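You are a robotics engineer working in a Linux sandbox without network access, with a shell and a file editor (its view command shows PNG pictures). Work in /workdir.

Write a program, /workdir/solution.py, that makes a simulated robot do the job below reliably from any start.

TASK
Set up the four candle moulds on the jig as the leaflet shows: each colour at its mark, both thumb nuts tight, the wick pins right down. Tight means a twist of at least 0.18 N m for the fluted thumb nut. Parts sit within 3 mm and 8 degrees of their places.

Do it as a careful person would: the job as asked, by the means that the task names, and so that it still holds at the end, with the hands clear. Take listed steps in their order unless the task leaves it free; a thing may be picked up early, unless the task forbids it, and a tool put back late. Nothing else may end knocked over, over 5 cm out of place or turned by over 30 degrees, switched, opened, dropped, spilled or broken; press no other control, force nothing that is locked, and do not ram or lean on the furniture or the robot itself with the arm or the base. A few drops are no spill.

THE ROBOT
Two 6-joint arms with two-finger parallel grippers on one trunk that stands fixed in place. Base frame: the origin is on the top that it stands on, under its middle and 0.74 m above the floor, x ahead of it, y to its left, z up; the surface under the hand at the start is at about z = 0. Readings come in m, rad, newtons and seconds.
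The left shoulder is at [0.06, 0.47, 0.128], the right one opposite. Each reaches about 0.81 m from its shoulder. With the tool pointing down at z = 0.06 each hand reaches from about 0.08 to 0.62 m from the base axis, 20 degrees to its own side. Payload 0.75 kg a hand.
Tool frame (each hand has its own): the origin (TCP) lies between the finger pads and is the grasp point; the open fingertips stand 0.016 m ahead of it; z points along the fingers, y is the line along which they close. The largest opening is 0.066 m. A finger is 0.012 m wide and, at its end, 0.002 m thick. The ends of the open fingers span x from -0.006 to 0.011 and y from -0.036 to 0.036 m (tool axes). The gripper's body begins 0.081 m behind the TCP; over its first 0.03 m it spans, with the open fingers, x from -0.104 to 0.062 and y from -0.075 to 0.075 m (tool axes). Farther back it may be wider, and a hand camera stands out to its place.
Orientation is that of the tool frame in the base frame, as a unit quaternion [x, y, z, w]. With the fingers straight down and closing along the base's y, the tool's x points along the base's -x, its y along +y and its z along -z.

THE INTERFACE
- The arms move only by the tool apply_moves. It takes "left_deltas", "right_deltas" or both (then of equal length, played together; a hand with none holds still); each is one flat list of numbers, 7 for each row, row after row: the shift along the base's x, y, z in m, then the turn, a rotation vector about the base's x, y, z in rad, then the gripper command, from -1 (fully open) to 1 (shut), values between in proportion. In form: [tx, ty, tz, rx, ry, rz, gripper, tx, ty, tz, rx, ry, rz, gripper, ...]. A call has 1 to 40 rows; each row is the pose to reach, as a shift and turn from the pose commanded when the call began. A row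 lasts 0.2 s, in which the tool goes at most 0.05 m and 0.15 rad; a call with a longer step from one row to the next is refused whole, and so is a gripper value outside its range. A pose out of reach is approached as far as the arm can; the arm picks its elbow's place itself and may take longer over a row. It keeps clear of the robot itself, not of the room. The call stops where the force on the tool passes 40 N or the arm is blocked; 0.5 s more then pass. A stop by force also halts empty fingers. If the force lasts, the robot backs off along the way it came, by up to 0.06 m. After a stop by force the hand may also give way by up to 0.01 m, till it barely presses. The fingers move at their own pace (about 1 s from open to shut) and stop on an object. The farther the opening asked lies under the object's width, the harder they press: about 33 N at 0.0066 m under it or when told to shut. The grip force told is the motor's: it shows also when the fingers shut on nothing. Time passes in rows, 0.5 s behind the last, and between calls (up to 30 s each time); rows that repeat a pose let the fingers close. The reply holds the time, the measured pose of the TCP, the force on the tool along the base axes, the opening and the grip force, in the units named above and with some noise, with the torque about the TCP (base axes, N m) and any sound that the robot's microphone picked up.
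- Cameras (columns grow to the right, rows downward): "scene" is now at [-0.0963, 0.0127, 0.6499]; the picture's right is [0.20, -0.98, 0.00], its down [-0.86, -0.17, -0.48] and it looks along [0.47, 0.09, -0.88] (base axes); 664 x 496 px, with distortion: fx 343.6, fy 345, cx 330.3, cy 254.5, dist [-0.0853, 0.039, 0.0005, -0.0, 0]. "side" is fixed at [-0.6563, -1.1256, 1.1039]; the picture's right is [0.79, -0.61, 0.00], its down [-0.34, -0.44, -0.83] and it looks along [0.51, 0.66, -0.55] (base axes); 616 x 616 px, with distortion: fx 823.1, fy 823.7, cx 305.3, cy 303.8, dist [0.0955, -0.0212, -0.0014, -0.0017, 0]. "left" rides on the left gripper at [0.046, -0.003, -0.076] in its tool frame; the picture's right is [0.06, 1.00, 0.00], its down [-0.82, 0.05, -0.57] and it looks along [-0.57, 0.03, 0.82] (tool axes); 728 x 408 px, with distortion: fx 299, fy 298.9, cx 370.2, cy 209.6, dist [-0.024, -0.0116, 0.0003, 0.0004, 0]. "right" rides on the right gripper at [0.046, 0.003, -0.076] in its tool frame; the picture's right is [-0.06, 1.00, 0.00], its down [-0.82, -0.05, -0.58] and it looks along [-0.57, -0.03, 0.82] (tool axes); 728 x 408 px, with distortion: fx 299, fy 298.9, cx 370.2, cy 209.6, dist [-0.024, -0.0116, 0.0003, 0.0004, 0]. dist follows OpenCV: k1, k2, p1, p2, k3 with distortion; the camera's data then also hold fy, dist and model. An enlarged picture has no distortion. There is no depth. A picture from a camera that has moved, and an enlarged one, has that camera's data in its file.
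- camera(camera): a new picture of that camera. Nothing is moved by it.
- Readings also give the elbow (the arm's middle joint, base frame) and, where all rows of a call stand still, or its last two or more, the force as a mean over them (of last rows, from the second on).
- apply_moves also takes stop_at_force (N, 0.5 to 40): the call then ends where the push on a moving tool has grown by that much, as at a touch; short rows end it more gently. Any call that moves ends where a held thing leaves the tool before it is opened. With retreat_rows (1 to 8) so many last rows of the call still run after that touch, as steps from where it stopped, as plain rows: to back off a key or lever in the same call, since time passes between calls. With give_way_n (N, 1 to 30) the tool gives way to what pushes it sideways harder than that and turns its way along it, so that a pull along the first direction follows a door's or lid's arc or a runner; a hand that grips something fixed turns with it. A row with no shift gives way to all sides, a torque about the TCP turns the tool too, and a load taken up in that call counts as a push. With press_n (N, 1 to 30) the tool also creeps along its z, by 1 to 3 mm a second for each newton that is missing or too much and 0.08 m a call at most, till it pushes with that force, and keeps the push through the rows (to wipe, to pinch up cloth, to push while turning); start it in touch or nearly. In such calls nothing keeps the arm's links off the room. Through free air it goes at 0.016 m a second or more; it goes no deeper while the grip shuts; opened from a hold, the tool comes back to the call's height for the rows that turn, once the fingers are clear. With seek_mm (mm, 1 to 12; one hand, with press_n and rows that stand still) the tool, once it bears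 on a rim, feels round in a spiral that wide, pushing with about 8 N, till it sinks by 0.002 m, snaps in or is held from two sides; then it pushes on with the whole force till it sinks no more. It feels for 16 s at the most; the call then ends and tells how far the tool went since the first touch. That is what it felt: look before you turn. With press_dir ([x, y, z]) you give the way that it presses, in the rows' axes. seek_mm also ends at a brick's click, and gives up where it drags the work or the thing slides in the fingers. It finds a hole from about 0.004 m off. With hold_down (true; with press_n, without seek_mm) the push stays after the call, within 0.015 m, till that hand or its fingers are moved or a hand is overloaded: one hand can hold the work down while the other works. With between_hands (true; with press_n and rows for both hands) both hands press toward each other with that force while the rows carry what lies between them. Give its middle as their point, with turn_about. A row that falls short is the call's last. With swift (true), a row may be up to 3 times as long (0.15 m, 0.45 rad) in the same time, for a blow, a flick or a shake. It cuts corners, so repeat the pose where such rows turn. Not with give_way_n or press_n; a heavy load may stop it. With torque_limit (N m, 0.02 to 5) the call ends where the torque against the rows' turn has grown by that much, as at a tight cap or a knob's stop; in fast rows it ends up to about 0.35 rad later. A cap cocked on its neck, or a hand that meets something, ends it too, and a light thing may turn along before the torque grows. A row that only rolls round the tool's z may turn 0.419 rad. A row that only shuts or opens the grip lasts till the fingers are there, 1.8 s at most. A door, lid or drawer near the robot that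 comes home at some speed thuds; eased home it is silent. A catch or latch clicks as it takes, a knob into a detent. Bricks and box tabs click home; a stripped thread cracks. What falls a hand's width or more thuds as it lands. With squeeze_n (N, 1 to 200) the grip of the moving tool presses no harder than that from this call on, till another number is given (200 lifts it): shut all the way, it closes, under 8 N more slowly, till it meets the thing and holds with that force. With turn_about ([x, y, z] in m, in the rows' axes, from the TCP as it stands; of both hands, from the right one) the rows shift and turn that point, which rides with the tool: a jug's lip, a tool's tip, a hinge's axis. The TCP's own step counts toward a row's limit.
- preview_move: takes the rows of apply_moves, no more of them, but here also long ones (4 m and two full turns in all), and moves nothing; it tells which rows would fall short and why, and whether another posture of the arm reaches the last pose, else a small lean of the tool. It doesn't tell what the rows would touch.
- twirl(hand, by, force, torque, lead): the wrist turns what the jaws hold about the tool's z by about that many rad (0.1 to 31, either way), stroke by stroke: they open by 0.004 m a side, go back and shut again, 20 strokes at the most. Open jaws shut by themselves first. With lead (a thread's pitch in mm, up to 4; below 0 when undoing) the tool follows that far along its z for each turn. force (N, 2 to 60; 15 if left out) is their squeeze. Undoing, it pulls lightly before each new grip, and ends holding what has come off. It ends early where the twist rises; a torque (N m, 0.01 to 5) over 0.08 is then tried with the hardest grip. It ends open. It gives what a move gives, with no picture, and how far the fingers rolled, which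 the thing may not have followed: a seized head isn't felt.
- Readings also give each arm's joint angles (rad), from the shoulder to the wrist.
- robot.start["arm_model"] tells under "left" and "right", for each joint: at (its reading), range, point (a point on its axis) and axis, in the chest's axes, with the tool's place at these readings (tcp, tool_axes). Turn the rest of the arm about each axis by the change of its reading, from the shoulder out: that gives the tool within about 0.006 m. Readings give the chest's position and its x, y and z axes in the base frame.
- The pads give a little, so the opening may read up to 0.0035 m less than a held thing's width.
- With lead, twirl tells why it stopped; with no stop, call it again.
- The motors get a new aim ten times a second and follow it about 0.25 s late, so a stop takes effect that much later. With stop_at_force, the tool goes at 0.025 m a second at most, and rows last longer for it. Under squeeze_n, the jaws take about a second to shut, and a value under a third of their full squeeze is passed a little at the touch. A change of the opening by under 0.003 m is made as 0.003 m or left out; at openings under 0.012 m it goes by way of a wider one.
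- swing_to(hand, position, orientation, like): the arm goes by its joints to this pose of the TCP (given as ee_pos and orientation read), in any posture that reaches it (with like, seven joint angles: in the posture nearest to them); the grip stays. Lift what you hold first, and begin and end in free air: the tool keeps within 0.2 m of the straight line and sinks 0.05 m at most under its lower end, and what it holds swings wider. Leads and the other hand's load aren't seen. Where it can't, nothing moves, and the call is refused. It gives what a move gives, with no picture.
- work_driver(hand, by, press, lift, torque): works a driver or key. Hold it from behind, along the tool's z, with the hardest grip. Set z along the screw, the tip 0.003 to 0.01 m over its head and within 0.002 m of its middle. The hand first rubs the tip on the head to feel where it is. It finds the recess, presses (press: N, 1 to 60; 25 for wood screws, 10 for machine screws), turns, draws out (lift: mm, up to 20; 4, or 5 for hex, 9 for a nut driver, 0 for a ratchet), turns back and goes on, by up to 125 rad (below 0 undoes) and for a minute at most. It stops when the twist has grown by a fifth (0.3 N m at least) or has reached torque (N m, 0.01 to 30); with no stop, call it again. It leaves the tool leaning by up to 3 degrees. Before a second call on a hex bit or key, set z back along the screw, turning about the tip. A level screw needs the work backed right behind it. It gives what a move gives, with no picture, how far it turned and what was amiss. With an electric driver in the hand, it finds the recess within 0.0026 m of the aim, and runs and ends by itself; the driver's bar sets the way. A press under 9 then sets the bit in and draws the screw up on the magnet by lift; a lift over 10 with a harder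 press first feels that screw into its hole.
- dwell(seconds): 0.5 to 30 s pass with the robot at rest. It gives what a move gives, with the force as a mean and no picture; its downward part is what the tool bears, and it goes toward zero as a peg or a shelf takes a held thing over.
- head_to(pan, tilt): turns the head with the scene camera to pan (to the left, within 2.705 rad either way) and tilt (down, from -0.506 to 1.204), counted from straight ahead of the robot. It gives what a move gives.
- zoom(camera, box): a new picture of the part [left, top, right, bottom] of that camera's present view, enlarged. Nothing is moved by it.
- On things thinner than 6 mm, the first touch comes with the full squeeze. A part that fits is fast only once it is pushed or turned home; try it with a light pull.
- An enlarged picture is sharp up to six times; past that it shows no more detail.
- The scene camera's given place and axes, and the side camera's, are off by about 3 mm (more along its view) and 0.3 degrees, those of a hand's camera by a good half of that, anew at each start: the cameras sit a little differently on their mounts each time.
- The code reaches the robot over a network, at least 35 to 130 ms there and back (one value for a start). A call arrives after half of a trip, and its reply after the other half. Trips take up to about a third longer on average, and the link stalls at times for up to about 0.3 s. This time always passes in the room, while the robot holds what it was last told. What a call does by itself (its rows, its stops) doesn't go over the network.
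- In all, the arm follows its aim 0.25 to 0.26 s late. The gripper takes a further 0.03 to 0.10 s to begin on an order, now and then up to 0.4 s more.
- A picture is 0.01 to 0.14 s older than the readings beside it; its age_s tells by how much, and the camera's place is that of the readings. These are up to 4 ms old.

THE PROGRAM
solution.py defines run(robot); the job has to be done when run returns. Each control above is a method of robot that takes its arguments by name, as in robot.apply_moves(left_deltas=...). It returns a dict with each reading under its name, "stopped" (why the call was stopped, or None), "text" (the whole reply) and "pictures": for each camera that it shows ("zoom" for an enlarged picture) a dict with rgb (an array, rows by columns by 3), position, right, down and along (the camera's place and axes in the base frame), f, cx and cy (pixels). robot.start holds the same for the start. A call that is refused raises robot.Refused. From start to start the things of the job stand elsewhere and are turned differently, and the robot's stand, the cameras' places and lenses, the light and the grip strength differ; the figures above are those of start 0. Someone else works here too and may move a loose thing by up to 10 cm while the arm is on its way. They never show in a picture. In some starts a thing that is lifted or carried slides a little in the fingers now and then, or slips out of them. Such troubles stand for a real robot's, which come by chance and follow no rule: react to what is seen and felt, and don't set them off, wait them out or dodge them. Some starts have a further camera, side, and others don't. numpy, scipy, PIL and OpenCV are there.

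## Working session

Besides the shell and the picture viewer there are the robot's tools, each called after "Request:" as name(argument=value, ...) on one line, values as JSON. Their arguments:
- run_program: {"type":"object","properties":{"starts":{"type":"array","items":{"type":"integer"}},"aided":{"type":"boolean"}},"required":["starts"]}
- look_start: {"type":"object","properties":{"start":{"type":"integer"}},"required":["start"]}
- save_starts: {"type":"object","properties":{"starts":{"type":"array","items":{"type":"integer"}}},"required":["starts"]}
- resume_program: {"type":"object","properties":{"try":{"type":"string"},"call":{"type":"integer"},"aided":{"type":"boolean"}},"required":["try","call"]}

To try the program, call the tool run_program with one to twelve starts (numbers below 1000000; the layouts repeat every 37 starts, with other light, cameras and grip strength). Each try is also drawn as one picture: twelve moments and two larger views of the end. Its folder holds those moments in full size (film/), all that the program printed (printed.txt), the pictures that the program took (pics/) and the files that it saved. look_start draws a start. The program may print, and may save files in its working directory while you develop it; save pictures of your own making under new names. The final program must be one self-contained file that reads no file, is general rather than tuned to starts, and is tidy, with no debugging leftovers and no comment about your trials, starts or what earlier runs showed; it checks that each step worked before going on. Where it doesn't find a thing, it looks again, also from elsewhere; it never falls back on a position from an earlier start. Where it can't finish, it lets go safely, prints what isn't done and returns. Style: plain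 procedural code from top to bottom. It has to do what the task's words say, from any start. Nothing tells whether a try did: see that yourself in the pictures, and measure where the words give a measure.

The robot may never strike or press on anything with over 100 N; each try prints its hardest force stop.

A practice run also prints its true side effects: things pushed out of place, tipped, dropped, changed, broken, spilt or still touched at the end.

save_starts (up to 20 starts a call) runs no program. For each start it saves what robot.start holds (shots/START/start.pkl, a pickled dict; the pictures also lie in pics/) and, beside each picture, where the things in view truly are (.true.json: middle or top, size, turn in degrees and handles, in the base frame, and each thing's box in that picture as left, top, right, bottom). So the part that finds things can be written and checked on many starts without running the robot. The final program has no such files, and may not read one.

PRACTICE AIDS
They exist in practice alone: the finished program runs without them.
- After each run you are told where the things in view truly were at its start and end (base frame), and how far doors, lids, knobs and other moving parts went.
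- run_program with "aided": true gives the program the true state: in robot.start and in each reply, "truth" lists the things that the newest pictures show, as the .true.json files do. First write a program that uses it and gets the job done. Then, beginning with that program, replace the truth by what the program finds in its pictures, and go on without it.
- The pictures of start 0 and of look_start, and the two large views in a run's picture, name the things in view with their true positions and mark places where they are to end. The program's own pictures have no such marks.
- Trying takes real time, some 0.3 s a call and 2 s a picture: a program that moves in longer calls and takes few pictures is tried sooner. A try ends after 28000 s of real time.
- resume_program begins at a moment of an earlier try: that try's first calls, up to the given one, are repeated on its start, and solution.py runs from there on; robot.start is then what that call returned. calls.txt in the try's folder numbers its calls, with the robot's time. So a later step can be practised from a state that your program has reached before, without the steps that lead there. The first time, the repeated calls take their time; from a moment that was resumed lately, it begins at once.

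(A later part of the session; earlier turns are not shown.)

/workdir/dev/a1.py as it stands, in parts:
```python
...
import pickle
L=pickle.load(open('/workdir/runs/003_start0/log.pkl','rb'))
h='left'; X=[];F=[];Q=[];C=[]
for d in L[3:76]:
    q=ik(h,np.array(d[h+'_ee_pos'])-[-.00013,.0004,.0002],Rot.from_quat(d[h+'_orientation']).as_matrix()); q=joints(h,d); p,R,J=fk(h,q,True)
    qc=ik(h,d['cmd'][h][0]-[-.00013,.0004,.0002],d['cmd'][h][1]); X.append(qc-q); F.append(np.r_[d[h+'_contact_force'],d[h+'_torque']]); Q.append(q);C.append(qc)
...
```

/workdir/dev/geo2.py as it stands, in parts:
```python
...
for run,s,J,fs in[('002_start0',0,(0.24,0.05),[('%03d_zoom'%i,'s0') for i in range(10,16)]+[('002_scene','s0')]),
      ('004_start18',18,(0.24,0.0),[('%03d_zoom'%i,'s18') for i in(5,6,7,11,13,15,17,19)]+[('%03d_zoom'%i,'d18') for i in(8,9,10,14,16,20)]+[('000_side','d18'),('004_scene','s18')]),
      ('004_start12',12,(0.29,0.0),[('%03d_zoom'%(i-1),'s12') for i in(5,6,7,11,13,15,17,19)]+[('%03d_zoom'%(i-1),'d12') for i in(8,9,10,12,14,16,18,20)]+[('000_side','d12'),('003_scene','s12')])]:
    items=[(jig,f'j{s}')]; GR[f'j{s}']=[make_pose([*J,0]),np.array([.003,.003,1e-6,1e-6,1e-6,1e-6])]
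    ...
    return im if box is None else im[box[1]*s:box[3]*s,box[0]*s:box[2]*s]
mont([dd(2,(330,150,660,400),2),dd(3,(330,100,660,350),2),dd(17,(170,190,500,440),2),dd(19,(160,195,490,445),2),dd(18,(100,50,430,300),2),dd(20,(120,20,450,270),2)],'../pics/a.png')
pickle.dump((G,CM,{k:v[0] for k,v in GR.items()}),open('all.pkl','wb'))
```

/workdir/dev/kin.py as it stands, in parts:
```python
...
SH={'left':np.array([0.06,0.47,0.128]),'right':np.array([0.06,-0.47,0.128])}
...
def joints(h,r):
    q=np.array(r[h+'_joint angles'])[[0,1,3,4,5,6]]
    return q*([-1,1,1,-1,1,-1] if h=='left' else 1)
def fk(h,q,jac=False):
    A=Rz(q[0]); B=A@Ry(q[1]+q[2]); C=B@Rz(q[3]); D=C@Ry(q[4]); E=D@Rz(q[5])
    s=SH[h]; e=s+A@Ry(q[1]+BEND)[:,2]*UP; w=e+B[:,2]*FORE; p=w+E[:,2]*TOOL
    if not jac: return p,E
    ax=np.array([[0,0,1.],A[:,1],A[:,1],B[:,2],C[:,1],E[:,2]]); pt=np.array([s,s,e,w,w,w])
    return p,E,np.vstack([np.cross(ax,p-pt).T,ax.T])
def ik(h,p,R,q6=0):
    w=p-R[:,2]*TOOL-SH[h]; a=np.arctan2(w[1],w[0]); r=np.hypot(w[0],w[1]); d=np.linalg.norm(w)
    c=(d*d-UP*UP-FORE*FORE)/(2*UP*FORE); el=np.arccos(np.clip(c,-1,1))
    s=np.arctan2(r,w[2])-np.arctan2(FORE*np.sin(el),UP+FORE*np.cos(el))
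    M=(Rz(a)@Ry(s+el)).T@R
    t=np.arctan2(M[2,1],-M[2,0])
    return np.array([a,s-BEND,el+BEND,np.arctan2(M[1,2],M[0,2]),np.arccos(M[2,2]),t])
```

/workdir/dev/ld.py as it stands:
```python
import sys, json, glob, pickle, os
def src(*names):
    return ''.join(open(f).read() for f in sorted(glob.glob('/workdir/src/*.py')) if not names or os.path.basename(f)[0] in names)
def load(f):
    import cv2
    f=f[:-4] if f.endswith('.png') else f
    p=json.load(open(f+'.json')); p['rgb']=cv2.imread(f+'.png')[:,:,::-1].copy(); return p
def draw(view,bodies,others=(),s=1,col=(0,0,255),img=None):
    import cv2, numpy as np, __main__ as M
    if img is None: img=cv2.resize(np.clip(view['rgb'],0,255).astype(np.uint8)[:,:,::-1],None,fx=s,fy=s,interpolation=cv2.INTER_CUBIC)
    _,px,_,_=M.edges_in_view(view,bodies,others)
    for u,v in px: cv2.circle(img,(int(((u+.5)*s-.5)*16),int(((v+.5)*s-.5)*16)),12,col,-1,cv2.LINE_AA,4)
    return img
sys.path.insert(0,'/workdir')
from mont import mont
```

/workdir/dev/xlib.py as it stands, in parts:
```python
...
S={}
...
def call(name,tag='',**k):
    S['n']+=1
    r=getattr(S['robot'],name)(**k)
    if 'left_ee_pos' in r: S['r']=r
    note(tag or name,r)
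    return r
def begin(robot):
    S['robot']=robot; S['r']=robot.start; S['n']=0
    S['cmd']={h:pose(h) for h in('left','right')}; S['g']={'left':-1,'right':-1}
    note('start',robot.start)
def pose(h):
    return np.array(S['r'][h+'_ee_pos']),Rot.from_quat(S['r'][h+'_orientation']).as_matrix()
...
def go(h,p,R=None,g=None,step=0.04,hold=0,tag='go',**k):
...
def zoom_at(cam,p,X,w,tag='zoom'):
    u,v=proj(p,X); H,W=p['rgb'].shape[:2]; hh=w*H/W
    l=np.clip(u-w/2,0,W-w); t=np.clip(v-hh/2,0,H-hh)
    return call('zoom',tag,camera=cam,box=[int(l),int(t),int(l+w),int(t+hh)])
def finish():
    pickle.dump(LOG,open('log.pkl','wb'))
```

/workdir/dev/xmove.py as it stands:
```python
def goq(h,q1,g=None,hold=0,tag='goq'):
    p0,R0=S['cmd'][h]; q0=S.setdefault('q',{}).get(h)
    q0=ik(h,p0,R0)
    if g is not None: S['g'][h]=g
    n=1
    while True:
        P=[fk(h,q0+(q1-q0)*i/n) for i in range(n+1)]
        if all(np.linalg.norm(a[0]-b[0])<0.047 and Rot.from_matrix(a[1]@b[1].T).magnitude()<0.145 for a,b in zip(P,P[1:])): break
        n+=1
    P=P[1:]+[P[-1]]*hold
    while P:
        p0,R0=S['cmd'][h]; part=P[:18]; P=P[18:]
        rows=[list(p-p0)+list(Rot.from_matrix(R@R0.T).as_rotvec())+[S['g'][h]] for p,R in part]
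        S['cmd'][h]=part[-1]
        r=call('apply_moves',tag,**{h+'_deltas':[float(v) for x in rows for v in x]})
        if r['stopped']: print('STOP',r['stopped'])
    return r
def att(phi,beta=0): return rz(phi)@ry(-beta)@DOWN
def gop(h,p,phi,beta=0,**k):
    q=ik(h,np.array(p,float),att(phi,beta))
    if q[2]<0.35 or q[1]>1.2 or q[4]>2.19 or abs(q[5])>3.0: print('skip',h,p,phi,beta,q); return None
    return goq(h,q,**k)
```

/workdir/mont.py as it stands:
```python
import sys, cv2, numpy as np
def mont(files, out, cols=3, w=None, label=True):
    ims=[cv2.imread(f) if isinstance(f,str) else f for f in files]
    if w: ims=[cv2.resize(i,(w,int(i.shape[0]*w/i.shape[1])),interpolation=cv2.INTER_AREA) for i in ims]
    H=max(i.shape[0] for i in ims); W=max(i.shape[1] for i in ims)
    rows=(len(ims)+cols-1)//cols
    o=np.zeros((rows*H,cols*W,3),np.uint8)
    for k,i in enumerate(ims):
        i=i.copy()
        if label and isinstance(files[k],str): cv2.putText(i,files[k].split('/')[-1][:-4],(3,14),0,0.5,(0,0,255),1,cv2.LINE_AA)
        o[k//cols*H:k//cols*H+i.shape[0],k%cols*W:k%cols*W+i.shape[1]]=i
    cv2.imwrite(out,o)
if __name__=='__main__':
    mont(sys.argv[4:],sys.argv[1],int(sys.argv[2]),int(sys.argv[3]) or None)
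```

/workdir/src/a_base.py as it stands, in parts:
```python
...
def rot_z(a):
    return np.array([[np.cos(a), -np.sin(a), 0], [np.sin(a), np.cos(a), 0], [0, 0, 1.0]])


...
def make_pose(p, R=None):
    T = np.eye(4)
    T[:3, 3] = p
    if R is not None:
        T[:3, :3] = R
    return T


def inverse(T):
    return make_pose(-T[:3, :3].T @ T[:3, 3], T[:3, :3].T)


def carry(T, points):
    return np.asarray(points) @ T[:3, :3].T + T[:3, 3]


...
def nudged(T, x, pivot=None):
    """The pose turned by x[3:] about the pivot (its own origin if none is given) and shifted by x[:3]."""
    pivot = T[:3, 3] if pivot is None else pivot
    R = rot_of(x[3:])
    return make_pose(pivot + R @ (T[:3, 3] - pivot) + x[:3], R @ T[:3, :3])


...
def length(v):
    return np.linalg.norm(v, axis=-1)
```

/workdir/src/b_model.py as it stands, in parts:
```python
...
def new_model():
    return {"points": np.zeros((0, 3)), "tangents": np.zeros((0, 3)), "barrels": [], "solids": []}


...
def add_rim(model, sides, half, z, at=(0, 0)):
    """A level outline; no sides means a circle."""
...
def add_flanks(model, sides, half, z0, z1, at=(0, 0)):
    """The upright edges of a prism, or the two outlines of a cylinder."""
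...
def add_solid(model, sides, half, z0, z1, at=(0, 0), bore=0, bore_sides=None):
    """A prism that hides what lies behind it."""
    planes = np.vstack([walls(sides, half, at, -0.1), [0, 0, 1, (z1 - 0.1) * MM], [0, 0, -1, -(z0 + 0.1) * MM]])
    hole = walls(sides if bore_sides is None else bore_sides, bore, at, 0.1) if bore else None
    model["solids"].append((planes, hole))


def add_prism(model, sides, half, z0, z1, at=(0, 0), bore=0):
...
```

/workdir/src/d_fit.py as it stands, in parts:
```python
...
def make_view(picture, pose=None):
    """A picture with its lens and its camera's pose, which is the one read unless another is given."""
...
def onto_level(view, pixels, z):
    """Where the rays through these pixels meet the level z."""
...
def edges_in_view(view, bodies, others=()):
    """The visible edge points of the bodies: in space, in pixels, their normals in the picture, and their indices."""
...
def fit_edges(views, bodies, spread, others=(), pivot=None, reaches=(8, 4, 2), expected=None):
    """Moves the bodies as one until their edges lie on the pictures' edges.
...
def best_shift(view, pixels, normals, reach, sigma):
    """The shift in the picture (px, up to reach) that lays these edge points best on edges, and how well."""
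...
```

View /workdir/pics/a.png

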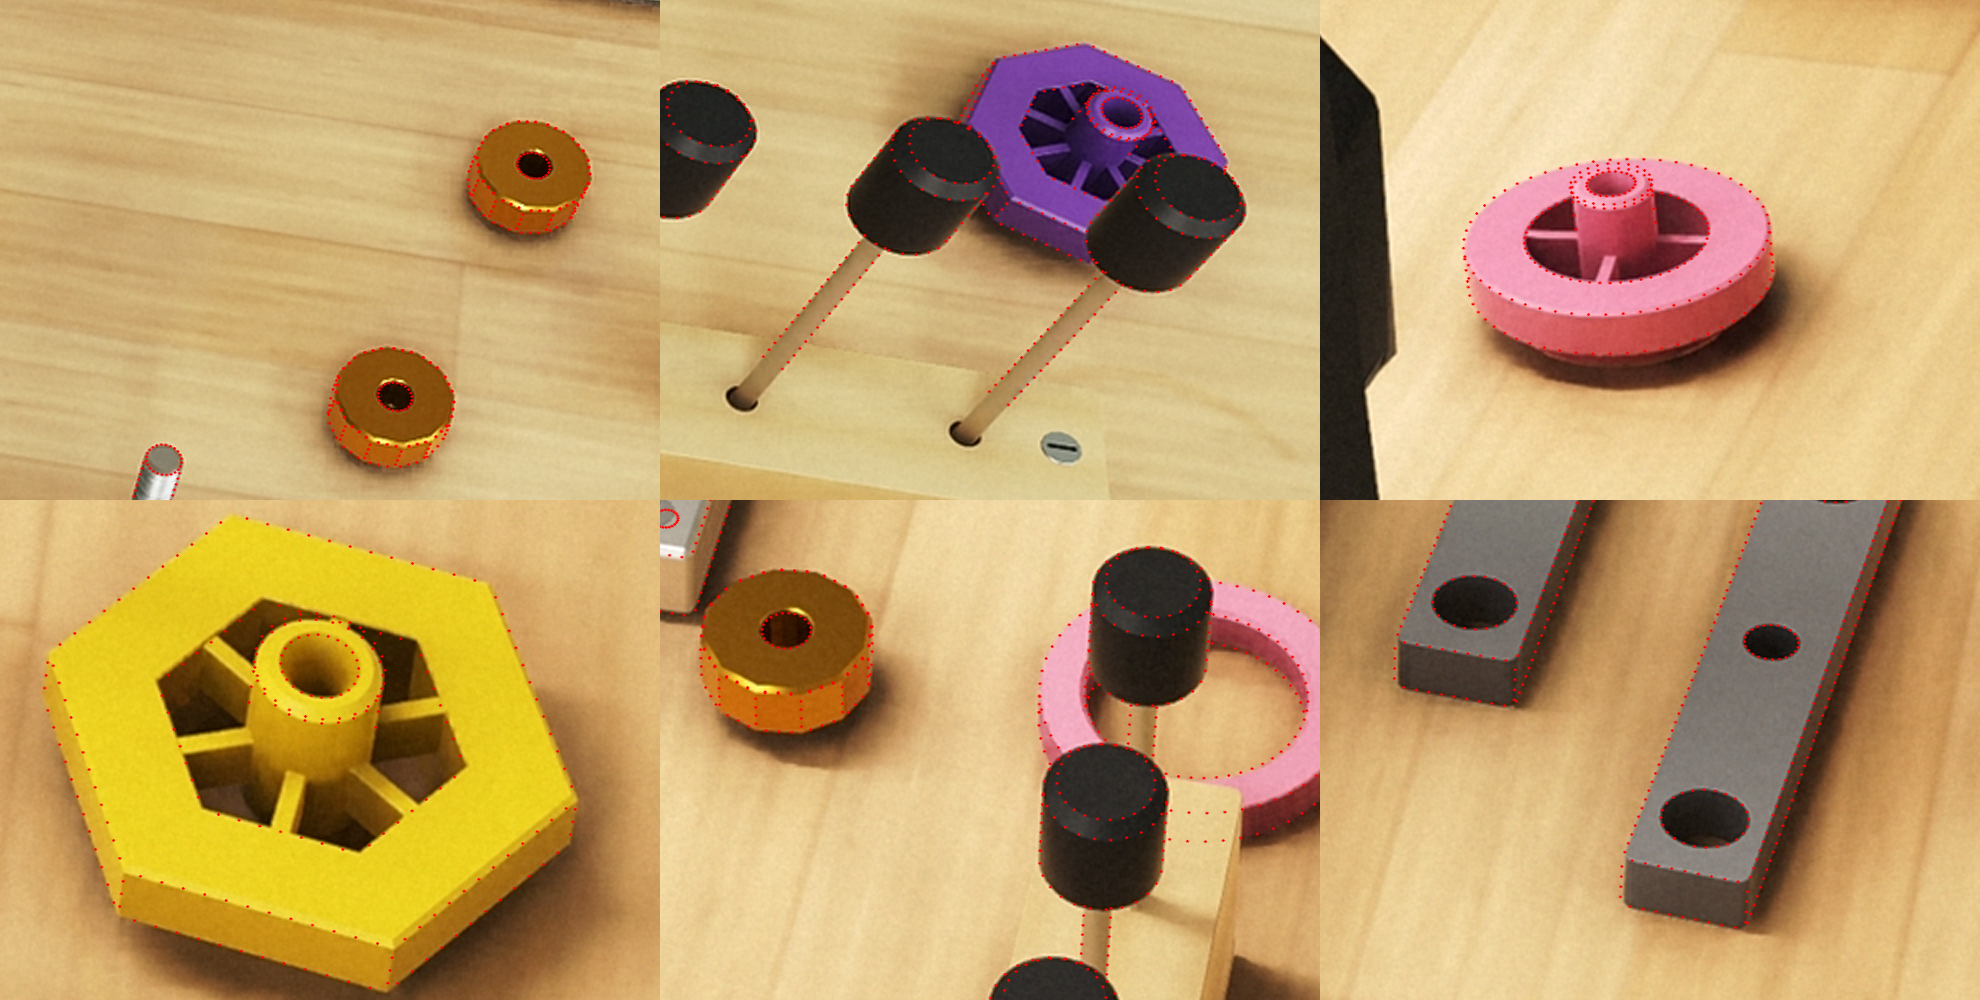

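```bash
cd /workdir/src; cat > c_parts.py <<'EOF'
# ---------------------------------------------------------------- the kit (mm)

COLOURS = ("pink", "teal", "yellow", "purple")
SIDES = dict(zip(COLOURS, (0, 4, 6, 8)))
BORE = dict(zip(COLOURS, (18.95, 16.0, 18.0, 18.5)))
STATION_Y = dict(zip(COLOURS, (128, 38, -38, -128)))
STUD_Y = (83, -83)
PLATE_TOP, SPIGOT_TOP, STUD_TOP = 16, 34, 130
SEAT_Z = {"seal": 16, "tube": 24, "cap": 87, "bar": 101, "nut": 111, "pin": 20}
HEIGHT = {"seal": 8, "tube": 70, "cap": 23, "bar": 10, "nut": 16, "pin": 108}
RACK_TOP, RACK_PITCH, PIN_FOOT = 40, 40, 4.5


def jig_model():
    model = new_model()
    add_solid(model, 4, (43.5, 168.5), 0, PLATE_TOP)
    add_rim(model, 4, (44.4, 169.4), PLATE_TOP - 0.4)
    for colour in COLOURS:
        sides, half, at = SIDES[colour], BORE[colour] - 0.5, (0, STATION_Y[colour])
        spigot = new_model()
        add_prism(spigot, sides, half, PLATE_TOP, SPIGOT_TOP - 2)
        add_solid(spigot, sides, half - 2, PLATE_TOP, SPIGOT_TOP, bore=6.4)
        add_rim(spigot, sides, half - 2, SPIGOT_TOP)
        add_rim(spigot, sides, 6.4, SPIGOT_TOP)
        add_model(model, spigot, make_pose([0, at[1] * MM, 0], rot_z(90 * DEG)))
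        add_rim(model, 4, (4, 15), PLATE_TOP + 0.2, (-38.1, at[1]))
    for y in STUD_Y:
        add_solid(model, 0, 3.8, PLATE_TOP, STUD_TOP - 1, (0, y))
        add_flanks(model, 0, 3.8, PLATE_TOP, STUD_TOP - 1.5, (0, y))
        add_rim(model, 0, 3.6, STUD_TOP - 0.6, (0, y))
        add_rim(model, 0, 3.8, PLATE_TOP, (0, y))
    return model


def part_model(kind, colour=None):
    """A part with its origin in the middle of its foot."""
    model, sides, bore = new_model(), SIDES.get(colour), BORE.get(colour)
    if kind == "seal":
        add_prism(model, sides, bore + 7.9, 0.4, 7.6, bore=bore + 0.15)
    elif kind == "tube":
        add_prism(model, sides, bore + 3.3, 0.4, 69.6, bore=bore - 0.15)
    elif kind == "cap":
        add_solid(model, sides, bore + 4.9, 6.6, 13.6, bore=bore - 4.6)
        add_flanks(model, sides, bore + 4.9, 6.6, 13.6)
        for half, z in ((bore + 4.9, 6.6), (bore + 4.9, 13.6), (bore - 4.6, 13.6)):
            add_rim(model, sides, half, z)
        add_solid(model, 0, 6.2, 0, 22.4)
        add_flanks(model, 0, 6.25, 13.6, 22)
        add_rim(model, 0, 6.25, 22.5)
        add_rim(model, 0, 3.8, 22.9)
    elif kind == "bar":
        add_prism(model, 4, (57.9, 10), 0.4, 9.9)
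        for x, radius in ((-45, 6.85), (0, 4.4), (45, 6.85)):
            add_rim(model, 0, radius, 9.9, (x, 0))
    elif kind == "nut":
        add_prism(model, 12, 14.4, 5.8, 15.3)
        add_rim(model, 0, 4.2, 15.6)
    else:
        add_prism(model, 0, 8.8, 91, 106)
        add_rim(model, 0, 6.95, 108.2)
        add_flanks(model, 0, 1.95, 1, 91)
    return model


EOF
python3 - <<'EOF'
s=open('/workdir/src/b_model.py').read()
s+='''def add_model(model, other, pose):
    """Joins another model to this one, at a pose that keeps it upright."""
    def moved(planes):
        normals = planes[:, :3] @ pose[:3, :3].T
        return np.c_[normals, planes[:, 3] + normals @ pose[:3, 3]]

    model["points"] = np.vstack([model["points"], carry(pose, other["points"])])
    model["tangents"] = np.vstack([model["tangents"], other["tangents"] @ pose[:3, :3].T])
    model["barrels"] += [np.r_[carry(pose, [x, y, 0])[:2], r, z0, z1] for x, y, r, z0, z1 in other["barrels"]]
    model["solids"] += [(moved(planes), None if hole is None else moved(hole)) for planes, hole in other["solids"]]


'''
open('/workdir/src/b_model.py','w').write(s)
EOF
cd ../dev; cat > h1.py <<'EOF'
from ld import *
exec(src('a','b','c','d'))
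import kin
np.set_printoptions(precision=2,suppress=True,linewidth=200)
JIG=jig_model(); out=[]; ims=[]
for run,J in[('003_start0',(.24,.05)),('004_start0',(.24,.05)),('004_start18',(.24,0)),('004_start12',(.29,0))]:
    L=[d for d in pickle.load(open(f'../runs/{run}/log.pkl','rb'))]
    fs=sorted(f for f in glob.glob(f'../runs/{run}/pics/*.png') if f.endswith(('left.png','right.png')) and '/000_' not in f)
    idx=[i for i,d in enumerate(L) if d['tag']=='camera' and 'scene' not in d['cams']]
    for f,i in zip(fs,idx):
        h=f.split('_')[-1][:-4]; v=make_view(load(f)); T=make_pose([*J,0]); eye=v['pose'][:3,3]
        rd=[d for d in L[:i] if 'left_ee_pos' in d][-1]
        best=None
        for roll in range(-6,7,2):
            v['pose']=v['read']@make_pose([0,0,0],rot_z(roll*DEG))
            P,px,nr,_=edges_in_view(v,[(JIG,T)])
            if len(P)<50: continue
            sh,sc=best_shift(v,px,nr,44,2.0)
            a=onto_level(v,[px.mean(0)],.016)[0]-eye; b=onto_level(v,[px.mean(0)+sh],.016)[0]-eye
            w=np.cross(b/length(b),a/length(a))
            if best is None or sc>best[0]: best=(sc,nudged(v['pose'],np.r_[0,0,0,w]))
        if best is None: continue
        v['pose']=best[1]
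        M,share,cov=fit_edges([v],[(JIG,T)],[.02]*3+[.1]*3,pivot=eye,reaches=(16,12,8,6,4,2,2))
        v['pose']=inverse(M)@v['pose']
        Tr=make_pose(rd[h+'_ee_pos'],Rotation.from_quat(rd[h+'_orientation']).as_matrix()); Tt=v['pose']@inverse(v['read'])@Tr
        print(run,f[-13:],'%.2f %.2f'%(best[0],share),gap(Tt,Tr)*np.r_[[1000]*3,[57.3]*3],kin.joints(h,rd),np.sqrt(np.diag(cov))*np.r_[[1000]*3,[57.3]*3])
        out.append((run,h,f,share,kin.joints(h,rd),Tr,Tt,v['read'],v['pose'])); ims.append(draw(v,[(JIG,T)]))
pickle.dump(out,open('h1.pkl','wb'))
mont(ims[9:24],'../pics/a.png',3,660)
EOF
time python3 h1.py | cut -c5-200
```

```text
start0 /089_left.png 0.39 0.81 [ 0.88 -3.16 -5.05  1.71 -1.92 -1.94] [-1.03  0.18  1.55  0.    1.42 -1.04] [0.34 0.32 0.28 0.08 0.1  0.04]
start0 /095_left.png 0.46 0.87 [ 0.11 -2.94 -6.23  1.39 -2.19 -1.64] [-1.12  0.42  1.18  0.    1.54 -1.12] [0.23 0.38 0.17 0.08 0.07 0.04]
start0 /098_left.png 0.43 0.81 [-0.57 -3.39 -7.02  1.28 -2.2  -1.14] [-1.18  0.75  0.6   0.    1.78 -1.18] [0.42 0.25 0.28 0.07 0.11 0.04]
start0 /102_left.png 0.50 0.70 [ 2.07 -0.76 -4.84  1.63 -1.89 -1.88] [-1.05  0.26  1.45 -0.01  1.45  0.17] [0.3  0.27 0.46 0.1  0.09 0.06]
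start0 /108_left.png 0.54 0.78 [ 2.33 -4.09 -5.44  1.43 -1.82 -1.85] [-1.06  0.26  1.46  0.01  1.46 -2.29] [0.46 0.75 0.5  0.21 0.12 0.13]
start0 /112_left.png 0.60 0.80 [ 3.2  -3.81 -6.1   1.45 -1.73 -1.92] [-1.06  0.26  1.45  0.01  1.48 -3.06] [0.58 0.66 0.46 0.16 0.15 0.12]
start0 /115_left.png 0.61 0.80 [ 3.35 -3.49 -6.34  1.38 -1.75 -1.8 ] [-1.05  0.26  1.45 -0.    1.48 -3.06] [0.57 0.65 0.44 0.16 0.15 0.12]
start0 /119_left.png 0.61 0.81 [ 3.42 -3.45 -6.69  1.39 -1.7  -1.83] [-1.05  0.26  1.45 -0.    1.48 -3.06] [0.6  0.67 0.47 0.16 0.16 0.12]
start0 /008_left.png 0.53 0.75 [ 2.29  0.48 -4.66  1.7  -1.93 -1.38] [-0.86 -0.24  1.75 -0.02  1.64  0.7 ] [1.02 0.77 1.18 0.17 0.19 0.07]
start0 /011_left.png 0.58 0.81 [ 2.73 -0.43 -3.68  1.79 -2.08 -1.9 ] [-0.99 -0.04  1.8  -0.02  1.38  0.58] [0.45 0.44 0.52 0.12 0.11 0.05]
start0 /013_left.png 0.59 0.80 [ 1.34 -0.49 -6.41  1.37 -2.36 -1.89] [-1.02  0.02  1.76 -0.16  1.16  0.6 ] [0.3  0.38 0.64 0.12 0.1  0.06]
start0 /015_left.png 0.61 0.75 [ 4.57 -1.38 -6.73  0.87 -1.63 -1.73] [-1.1   0.21  1.5  -0.01  1.46  2.04] [0.33 0.35 0.25 0.08 0.09 0.04]
start0 /019_left.png 0.48 0.81 [ 1.37 -2.71 -5.92  1.2  -2.23 -2.1 ] [-1.18  0.    1.79  0.01  1.37 -1.18] [0.55 0.3  0.35 0.07 0.14 0.05]
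start0 /021_left.png 0.60 0.87 [ 1.51 -3.78 -4.74  1.41 -1.98 -2.06] [-0.98  0.    1.79 -0.13  1.28 -2.17] [0.38 0.51 0.47 0.14 0.11 0.14]
start0 /024_left.png 0.43 0.67 [ 3.29 -3.23 -6.51  0.7  -2.56 -2.41] [-1.45 -0.18  2.06  0.15  1.18 -0.98] [0.6  0.54 0.7  0.11 0.17 0.1 ]
start0 /026_left.png 0.53 0.78 [ 1.7   1.64 -5.42  1.9  -1.54 -1.7 ] [-0.56 -0.43  2.09 -0.02  1.51  1.01] [0.94 0.61 1.17 0.14 0.2  0.07]
start0 030_right.png 0.54 0.82 [ 3.56 -2.66  1.39 -1.07  0.88  0.71] [ 1.03  0.03  1.45  0.02  1.68 -0.53] [0.93 0.82 1.29 0.19 0.17 0.07]
start0 032_right.png 0.53 0.87 [ 4.19 -2.8   1.65 -1.15  0.85  0.68] [ 1.11  0.24  1.43  0.02  1.49 -0.46] [0.45 0.43 0.55 0.11 0.11 0.05]
start0 035_right.png 0.53 0.83 [ 4.26 -3.78  2.07 -1.2   0.79  0.88] [ 1.13  0.3   1.36  0.13  1.26 -0.46] [0.33 0.39 0.69 0.12 0.1  0.06]
start0 037_right.png 0.65 0.90 [ 3.59 -4.53  1.71 -1.2   1.19  0.57] [ 1.19  0.56  0.94  0.    1.68 -1.94] [0.36 0.31 0.22 0.07 0.09 0.04]
start0 041_right.png 0.48 0.81 [ 6.08 -4.88  1.5  -1.18  0.58  0.6 ] [ 1.26  0.3   1.39 -0.01  1.47  1.25] [0.58 0.31 0.37 0.07 0.15 0.05]
start0 043_right.png 0.56 0.84 [ 3.37 -5.24  2.26 -1.13  0.46  0.81] [1.11 0.29 1.41 0.1  1.36 2.31] [0.37 0.48 0.59 0.14 0.11 0.17]
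start0 046_right.png 0.44 0.70 [ 7.62 -4.98  0.54 -1.14  0.18  0.53] [ 1.48  0.12  1.71 -0.14  1.24  1.  ] [0.57 0.52 0.78 0.1  0.17 0.1 ]
start0 048_right.png 0.52 0.85 [ 3.71 -2.09  2.83 -1.12  1.15  0.74] [ 0.85 -0.21  1.89  0.02  1.49 -0.72] [0.85 0.62 1.34 0.14 0.18 0.07]
start18 /023_left.png 0.51 0.79 [-1.44  6.86  4.23 -0.18  3.54  1.27] [-0.95 -0.09  1.59 -0.02  1.66  0.61] [1.09 0.79 1.23 0.18 0.2  0.07]
start18 /025_left.png 0.51 0.80 [0.27 8.85 4.41 0.34 3.64 1.95] [-1.06  0.11  1.61 -0.02  1.43  0.51] [0.52 0.47 0.56 0.12 0.13 0.05]
start18 /027_left.png 0.51 0.82 [ 1.61 10.3   2.93  0.24  3.74  1.83] [-1.08  0.17  1.56 -0.15  1.2   0.52] [0.33 0.4  0.64 0.12 0.1  0.06]
start18 /030_left.png 0.62 0.81 [2.12 6.93 3.16 0.75 3.86 1.55] [-1.15  0.37  1.25 -0.01  1.55  1.98] [0.37 0.36 0.27 0.08 0.1  0.05]
start18 /034_left.png 0.49 0.77 [-2.37  9.73  1.83  0.78  3.12  1.98] [-1.22  0.15  1.59  0.    1.42 -1.22] [0.56 0.32 0.37 0.08 0.15 0.05]
start18 /036_left.png 0.58 0.82 [-1.68  5.33  5.39  0.72  3.56  1.92] [-1.05  0.14  1.61 -0.12  1.31 -2.24] [0.39 0.49 0.53 0.14 0.11 0.14]
start18 /039_left.png 0.40 0.65 [ 1.15 12.65  0.54  1.65  3.4   2.8 ] [-1.46 -0.03  1.9   0.14  1.19 -0.99] [0.62 0.58 0.9  0.12 0.19 0.11]
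start18 /041_left.png 0.51 0.81 [-3.01  4.85  5.63 -0.93  3.27  1.85] [-0.73 -0.32  1.99 -0.02  1.5   0.84] [1.   0.64 1.42 0.16 0.21 0.07]
start18 045_right.png 0.52 0.77 [ 1.66  0.09  2.71 -0.74 -0.46 -1.14] [ 0.95 -0.11  1.61  0.02  1.66 -0.61] [0.91 0.78 1.2  0.17 0.17 0.07]
start18 047_right.png 0.57 0.81 [ 1.99 -1.62 -0.69 -0.26 -0.37 -1.16] [ 1.05  0.09  1.62  0.02  1.43 -0.52] [0.46 0.43 0.52 0.11 0.11 0.05]
start18 050_right.png 0.55 0.81 [ 2.46 -2.21  0.16 -0.42 -0.03 -1.09] [ 1.08  0.14  1.59  0.15  1.19 -0.53] [0.3  0.38 0.66 0.12 0.1  0.06]
start18 052_right.png 0.62 0.83 [ 2.11 -0.93 -1.15 -0.3   0.02 -1.27] [ 1.15  0.36  1.25  0.01  1.56 -1.98] [0.35 0.32 0.22 0.07 0.09 0.05]
start18 056_right.png 0.47 0.81 [ 1.71 -2.62 -1.3  -0.32 -0.62 -1.17] [ 1.22  0.14  1.6  -0.    1.42  1.22] [0.56 0.32 0.36 0.07 0.15 0.05]
start18 058_right.png 0.63 0.85 [ 0.25 -1.4  -0.09 -0.75 -0.4  -1.16] [1.05 0.14 1.61 0.12 1.31 2.24] [0.37 0.47 0.53 0.13 0.11 0.15]
start18 061_right.png 0.46 0.76 [ 3.19 -3.01 -2.09  0.09 -0.43 -0.93] [ 1.46 -0.04  1.9  -0.15  1.2   0.99] [0.58 0.5  0.76 0.1  0.18 0.09]
start18 063_right.png 0.51 0.81 [ 2.61 -1.42  1.88 -0.58 -0.23 -1.04] [ 0.72 -0.33  2.    0.02  1.5  -0.85] [0.9  0.63 1.4  0.15 0.19 0.07]
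start12 /021_left.png 0.56 0.78 [-0.26 -0.44  0.19 -0.48  0.15 -1.31] [-0.84  0.    1.51 -0.01  1.65  0.72] [0.99 0.72 1.11 0.16 0.18 0.06]
start12 /024_left.png 0.61 0.83 [ 0.16 -0.3   1.11 -0.25  0.36 -1.25] [-0.96  0.2   1.51 -0.01  1.44  0.61] [0.45 0.4  0.47 0.11 0.11 0.05]
start12 /026_left.png 0.61 0.84 [ 0.27  0.1   1.3  -0.34 -0.05 -1.18] [-0.98  0.25  1.47 -0.15  1.22  0.62] [0.28 0.39 0.64 0.13 0.1  0.06]
start12 /028_left.png 0.66 0.86 [-0.14 -1.15 -0.38 -0.6   0.7  -1.44] [-1.05  0.45  1.14 -0.01  1.57  2.08] [0.32 0.32 0.24 0.08 0.09 0.04]
start12 /032_left.png 0.51 0.77 [-1.51  0.39 -0.21 -0.45  0.19 -1.4 ] [-1.11  0.23  1.5   0.01  1.44 -1.1 ] [0.55 0.29 0.35 0.07 0.15 0.05]
start12 /034_left.png 0.63 0.89 [-2.23 -0.29  1.34 -0.75 -0.02 -1.33] [-0.95  0.23  1.5  -0.14  1.36 -2.13] [0.44 0.5  0.49 0.14 0.12 0.13]
start12 /037_left.png 0.46 0.71 [ 0.48  0.5  -1.78 -0.38  0.17 -1.39] [-1.32  0.01  1.86  0.14  1.18 -0.85] [0.59 0.54 0.78 0.11 0.18 0.1 ]
start12 /039_left.png 0.56 0.80 [ 0.3  -0.05  2.04 -0.23  0.2  -1.29] [-0.62 -0.2   1.9  -0.01  1.46  0.95] [1.   0.61 1.26 0.15 0.22 0.07]
start12 043_right.png 0.52 0.77 [ 1.05 -1.25  3.11 -0.26  1.08  2.84] [ 0.84 -0.01  1.5   0.02  1.66 -0.72] [0.91 0.84 1.35 0.2  0.17 0.07]
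start12 045_right.png 0.54 0.79 [ 1.98 -2.78  0.6  -0.06  1.22  2.69] [ 0.95  0.18  1.53  0.02  1.43 -0.62] [0.45 0.44 0.56 0.12 0.11 0.05]
start12 048_right.png 0.51 0.80 [ 2.09 -3.52  1.11 -0.18  0.41  2.79] [ 0.98  0.23  1.48  0.17  1.23 -0.63] [0.32 0.38 0.65 0.12 0.1  0.06]
start12 050_right.png 0.59 0.83 [ 2.18 -3.01  0.55 -0.33  1.62  2.74] [ 1.06  0.45  1.13  0.01  1.59 -2.08] [0.35 0.31 0.23 0.07 0.09 0.05]
start12 054_right.png 0.46 0.76 [ 1.87 -3.92  0.06 -0.3   0.82  2.57] [ 1.1   0.21  1.52 -0.    1.43  1.1 ] [0.61 0.3  0.38 0.07 0.16 0.05]
start12 056_right.png 0.64 0.77 [-0.21 -3.38  2.   -0.11  0.11  2.74] [0.95 0.21 1.51 0.13 1.35 2.14] [0.46 0.46 0.58 0.14 0.12 0.15]
start12 059_right.png 0.43 0.68 [ 3.67 -5.11 -1.03 -0.83  0.62  2.56] [ 1.32 -0.01  1.87 -0.14  1.17  0.85] [0.57 0.52 0.74 0.1  0.17 0.1 ]
start12 061_right.png 0.51 0.79 [ 1.02 -0.88  2.75  0.16  1.08  2.73] [ 0.61 -0.2   1.9   0.01  1.47 -0.96] [0.89 0.64 1.51 0.16 0.19 0.07]
real	0m10.935s
user	0m10.963s
sys	0m0.116s
```

```bash
cd /workdir/dev; sed -i "s/out.append((run,h,f,share,kin.joints(h,rd),Tr,Tt,v\['read'\],v\['pose'\]))/out.append((run,h,f,share,kin.joints(h,rd),Tr,Tt,v['read'],v['pose'],cov))/" h1.py; python3 h1.py >/dev/null; cat > h2.py <<'EOF'
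from ld import *
exec(src('a'))
import kin
np.set_printoptions(precision=2,suppress=True,linewidth=200)
O=pickle.load(open('h1.pkl','rb'))
def basis(h,q,Tr,C,which):
    p,R,J=kin.fk(h,q,True); d=C[:3,3]-Tr[:3,3]
    def sk(v): return np.array([[0,-v[2],v[1]],[v[2],0,-v[0]],[-v[1],v[0],0]])
    A=np.eye(6); A[:3,3:]=-sk(d)   # tcp twist -> camera twist
    cols=[];sig=[]
    Rc=C[:3,:3]; E=np.zeros((6,6)); E[:3,:3]=Rc; E[3:,3:]=Rc; cols.append(E); sig+=[.002]*3+[.003]*3
    if 'j' in which: cols.append(A@J); sig+=[.03]*6
    if 't' in which: cols.append(A[:,:3]); sig+=[.005]*3
    if 'r' in which: cols.append(A[:,3:]); sig+=[.04]*3
    if 'b' in which:
        B=np.eye(6); B[:3,3:]=-sk(C[:3,3]-kin.SH[h]); cols.append(B); sig+=[.003]*3+[.02]*3
    if 's' in which:
        w=p-R[:,2]*.15; r2=np.hypot(*(w-kin.SH[h])[:2]); cols.append(A@J[:,1:2]*(r2-.45)); cols.append(A@J[:,2:3]*(np.sin(q[1]+q[2])-1)); cols.append(A@J[:,4:5]*(J[2,4]));cols.append(A@J[:,3:4]*(J[2,3])); sig+=[.05,.05,.1,.1]
    if 'g' in which:
        cm=p-R[:,2]*.12-R[:,0]*.03
        for k in(3,4): cols.append(A@J[:,k:k+1]*np.cross(J[3:,k],cm-(p-R[:,2]*kin.TOOL))[2]); sig+=[.2]
    if 'k' in which: cols.append((A@J)*(q-q0)); sig+=[.01]*6
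    return np.hstack(cols),np.array(sig)
for which in['j','tr','jt','jr','jtr','jb','jtrs','jtrg','jtrsg','jtrk','jtrsgk','jbsg']:
    line=which.ljust(7)
    for s in('start0','start18','start12'):
        for h in('left','right'):
            D=[o for o in O if o[0].endswith(s) and o[1]==h]; q0=np.mean([o[4] for o in D],0)
            Bs=[basis(h,o[4],o[5],o[7],which) for o in D]; sig=Bs[0][1]
            Y=[gap(o[8],o[7]) for o in D]; Ws=[np.linalg.inv(o[9]+np.diag([.0002]*3+[.001]*3)**2) for o in D]
            res=[]
            for k in range(len(D)):
                H=np.diag(1/sig**2)+sum(b[0].T@W@b[0] for i,(b,W) in enumerate(zip(Bs,Ws)) if i!=k); x=np.linalg.solve(H,sum(b[0].T@W@y for i,(b,W,y) in enumerate(zip(Bs,Ws,Y)) if i!=k))
                e=Y[k]-Bs[k][0]@x; e[:3]+=np.cross(e[3:],D[k][5][:3,3]-D[k][7][:3,3]); res.append(e)
            res=np.array(res); line+=' | %.2f %.2f'%(np.sqrt((res[:,:3]**2).sum(1).mean())*1000,np.sqrt((res[:,3:]**2).sum(1).mean())*57.3)
            if which=='jtr': print(s,h,x[:3]*1000,x[3:6]*57.3,x[6:12]*57.3,x[12:15]*1000,x[15:]*57.3)
    print(line)
EOF
python3 h2.py
```

```text
j       | 1.87 0.28 | 1.80 0.34 | 2.30 0.39 | 2.23 0.33 | 1.52 0.33 | 1.93 0.34
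tr      | 1.62 0.55 | 1.96 0.34 | 4.24 1.10 | 2.14 0.37 | 1.48 0.39 | 2.49 0.61
jt      | 1.40 0.27 | 1.19 0.29 | 1.78 0.36 | 2.42 0.34 | 1.56 0.34 | 1.98 0.35
jr      | 1.63 0.27 | 1.85 0.36 | 2.53 0.36 | 2.22 0.36 | 1.55 0.34 | 1.95 0.42
start0 left [-0.35 -3.09  1.09] [-0.09  0.08  0.08] [-0.58  0.35 -0.15  2.14  0.16  1.55] [-0.35 -3.52 -1.61] [ 0.04 -0.23  0.58]
start0 right [-0.4   0.91  0.25] [-0.16  0.07  0.05] [ 0.05 -0.27 -0.06  0.02  1.59 -0.6 ] [ 6.82  0.43 -1.41] [-0.08  0.28 -0.01]
start18 left [ 1.13 -0.59 -2.75] [-0.24 -0.02 -0.03] [ 0.96 -0.17  0.29 -3.46  1.66 -0.51] [7.24 3.69 0.88] [ 0.48 -0.23  0.01]
start18 right [-0.86 -0.52  0.12] [-0.22  0.01  0.03] [-0.16 -0.19  0.52  0.02 -0.2   1.19] [1.41 0.31 0.65] [-0.26 -0.39  0.2 ]
start12 left [ 0.96 -0.77  0.57] [-0.06  0.02  0.03] [ 0.12 -0.13 -0.12 -0.23  0.04  1.71] [-1.01 -0.23 -0.73] [-0.15  0.3   0.26]
start12 right [-0.81  0.29 -0.53] [-0.22  0.12  0.05] [-0.29 -0.28  0.25  0.84  0.85 -3.1 ] [ 4.34 -0.09 -1.19] [-0.08 -0.06 -0.06]
jtr     | 1.32 0.26 | 1.38 0.31 | 1.87 0.29 | 2.30 0.36 | 1.68 0.34 | 1.93 0.39
jb      | 1.18 0.26 | 1.39 0.29 | 1.35 0.25 | 1.82 0.31 | 1.68 0.36 | 1.66 0.34
jtrs    | 1.29 0.25 | 1.44 0.34 | 1.91 0.31 | 2.36 0.40 | 1.77 0.38 | 1.94 0.43
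jtrg    | 1.33 0.25 | 1.49 0.29 | 1.84 0.30 | 2.31 0.36 | 1.74 0.33 | 1.97 0.39
jtrsg   | 1.28 0.25 | 1.57 0.33 | 1.94 0.32 | 2.39 0.40 | 1.84 0.38 | 1.99 0.43
jtrk    | 1.23 0.26 | 1.18 0.33 | 1.87 0.33 | 2.25 0.38 | 1.77 0.40 | 1.96 0.42
jtrsgk  | 1.27 0.27 | 1.32 0.31 | 1.86 0.33 | 2.21 0.37 | 1.87 0.42 | 1.93 0.41
jbsg    | 1.17 0.25 | 1.32 0.28 | 1.42 0.27 | 1.72 0.34 | 1.63 0.39 | 1.48 0.36
```

```bash
cd /workdir; cat > dev/e3.py <<'EOF'
def both(ql,qr,tag):
    k={}
    for h,q in(('left',ql),('right',qr)):
        p0,R0=S['cmd'][h]; p,R=fk(h,q); S['cmd'][h]=(p,R)
        k[h+'_deltas']=[float(v) for v in list(p-p0)+list(Rot.from_matrix(R@R0.T).as_rotvec())+[S['g'][h]]]
    return call('apply_moves',tag,**k)
def run(robot):
    begin(robot); t0=time.time()
    T=robot.start['truth']; T=T['things'] if isinstance(T,dict) else T
    pins=[t['centre'] for t in T if t['name']=='wick pin']
    J=np.array([pins[0][0]-0.136,max(p[1] for p in pins)+0.251,0])
    gop('left',[0.27,0.47,0.3],0); gop('right',[0.27,-0.47,0.3],0)
    sc=call('camera',camera='scene')['pictures']['scene']
    if abs(J[1]-0.05)<0.01 and J[0]<0.25:
        h='right'
        for g in(-1,-0.3,0.4,1):
            go(h,S['cmd'][h][0],g=g); call('camera',camera=h); print(g,S['r'][h+'_width'])
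        gop('left',J+[0,0.13,0.2],-90)
        for phi in(-170,-140,-110,-90,-60,-30,0,30,60,90):
            gop('left',J+[0,0.13,0.2],phi); call('camera',camera='left')
            zoom_at('scene',sc,J+[0,0.13,0.28],210); zoom_at('side',robot.start['pictures']['side'],J+[0,0.13,0.28],170)
    else:
        for P in([0.3,0.2,0.2],[0.26,0.02+0.12,0.26],[0.45,0.4,0.15]):
            gop('left',P,-60); gop('right',np.array(P)*[1,-1,1],60)
            q={h:ik(h,*S['cmd'][h]) for h in('left','right')}
            w=np.array([1,1,-1,1,1,1.])
            for a in(0,30,30,32,35,40,0,-30,-32,-35,-40,-40,0,30):
                both(q['left']+w*a*1e-3,q['right']+w*a*1e-3,'fr')
    print('time',time.time()-t0,t0)
    finish()
EOF
cat dev/xlib.py dev/kin.py dev/xmove.py dev/e3.py > solution.py
```

```text
(no output)
```

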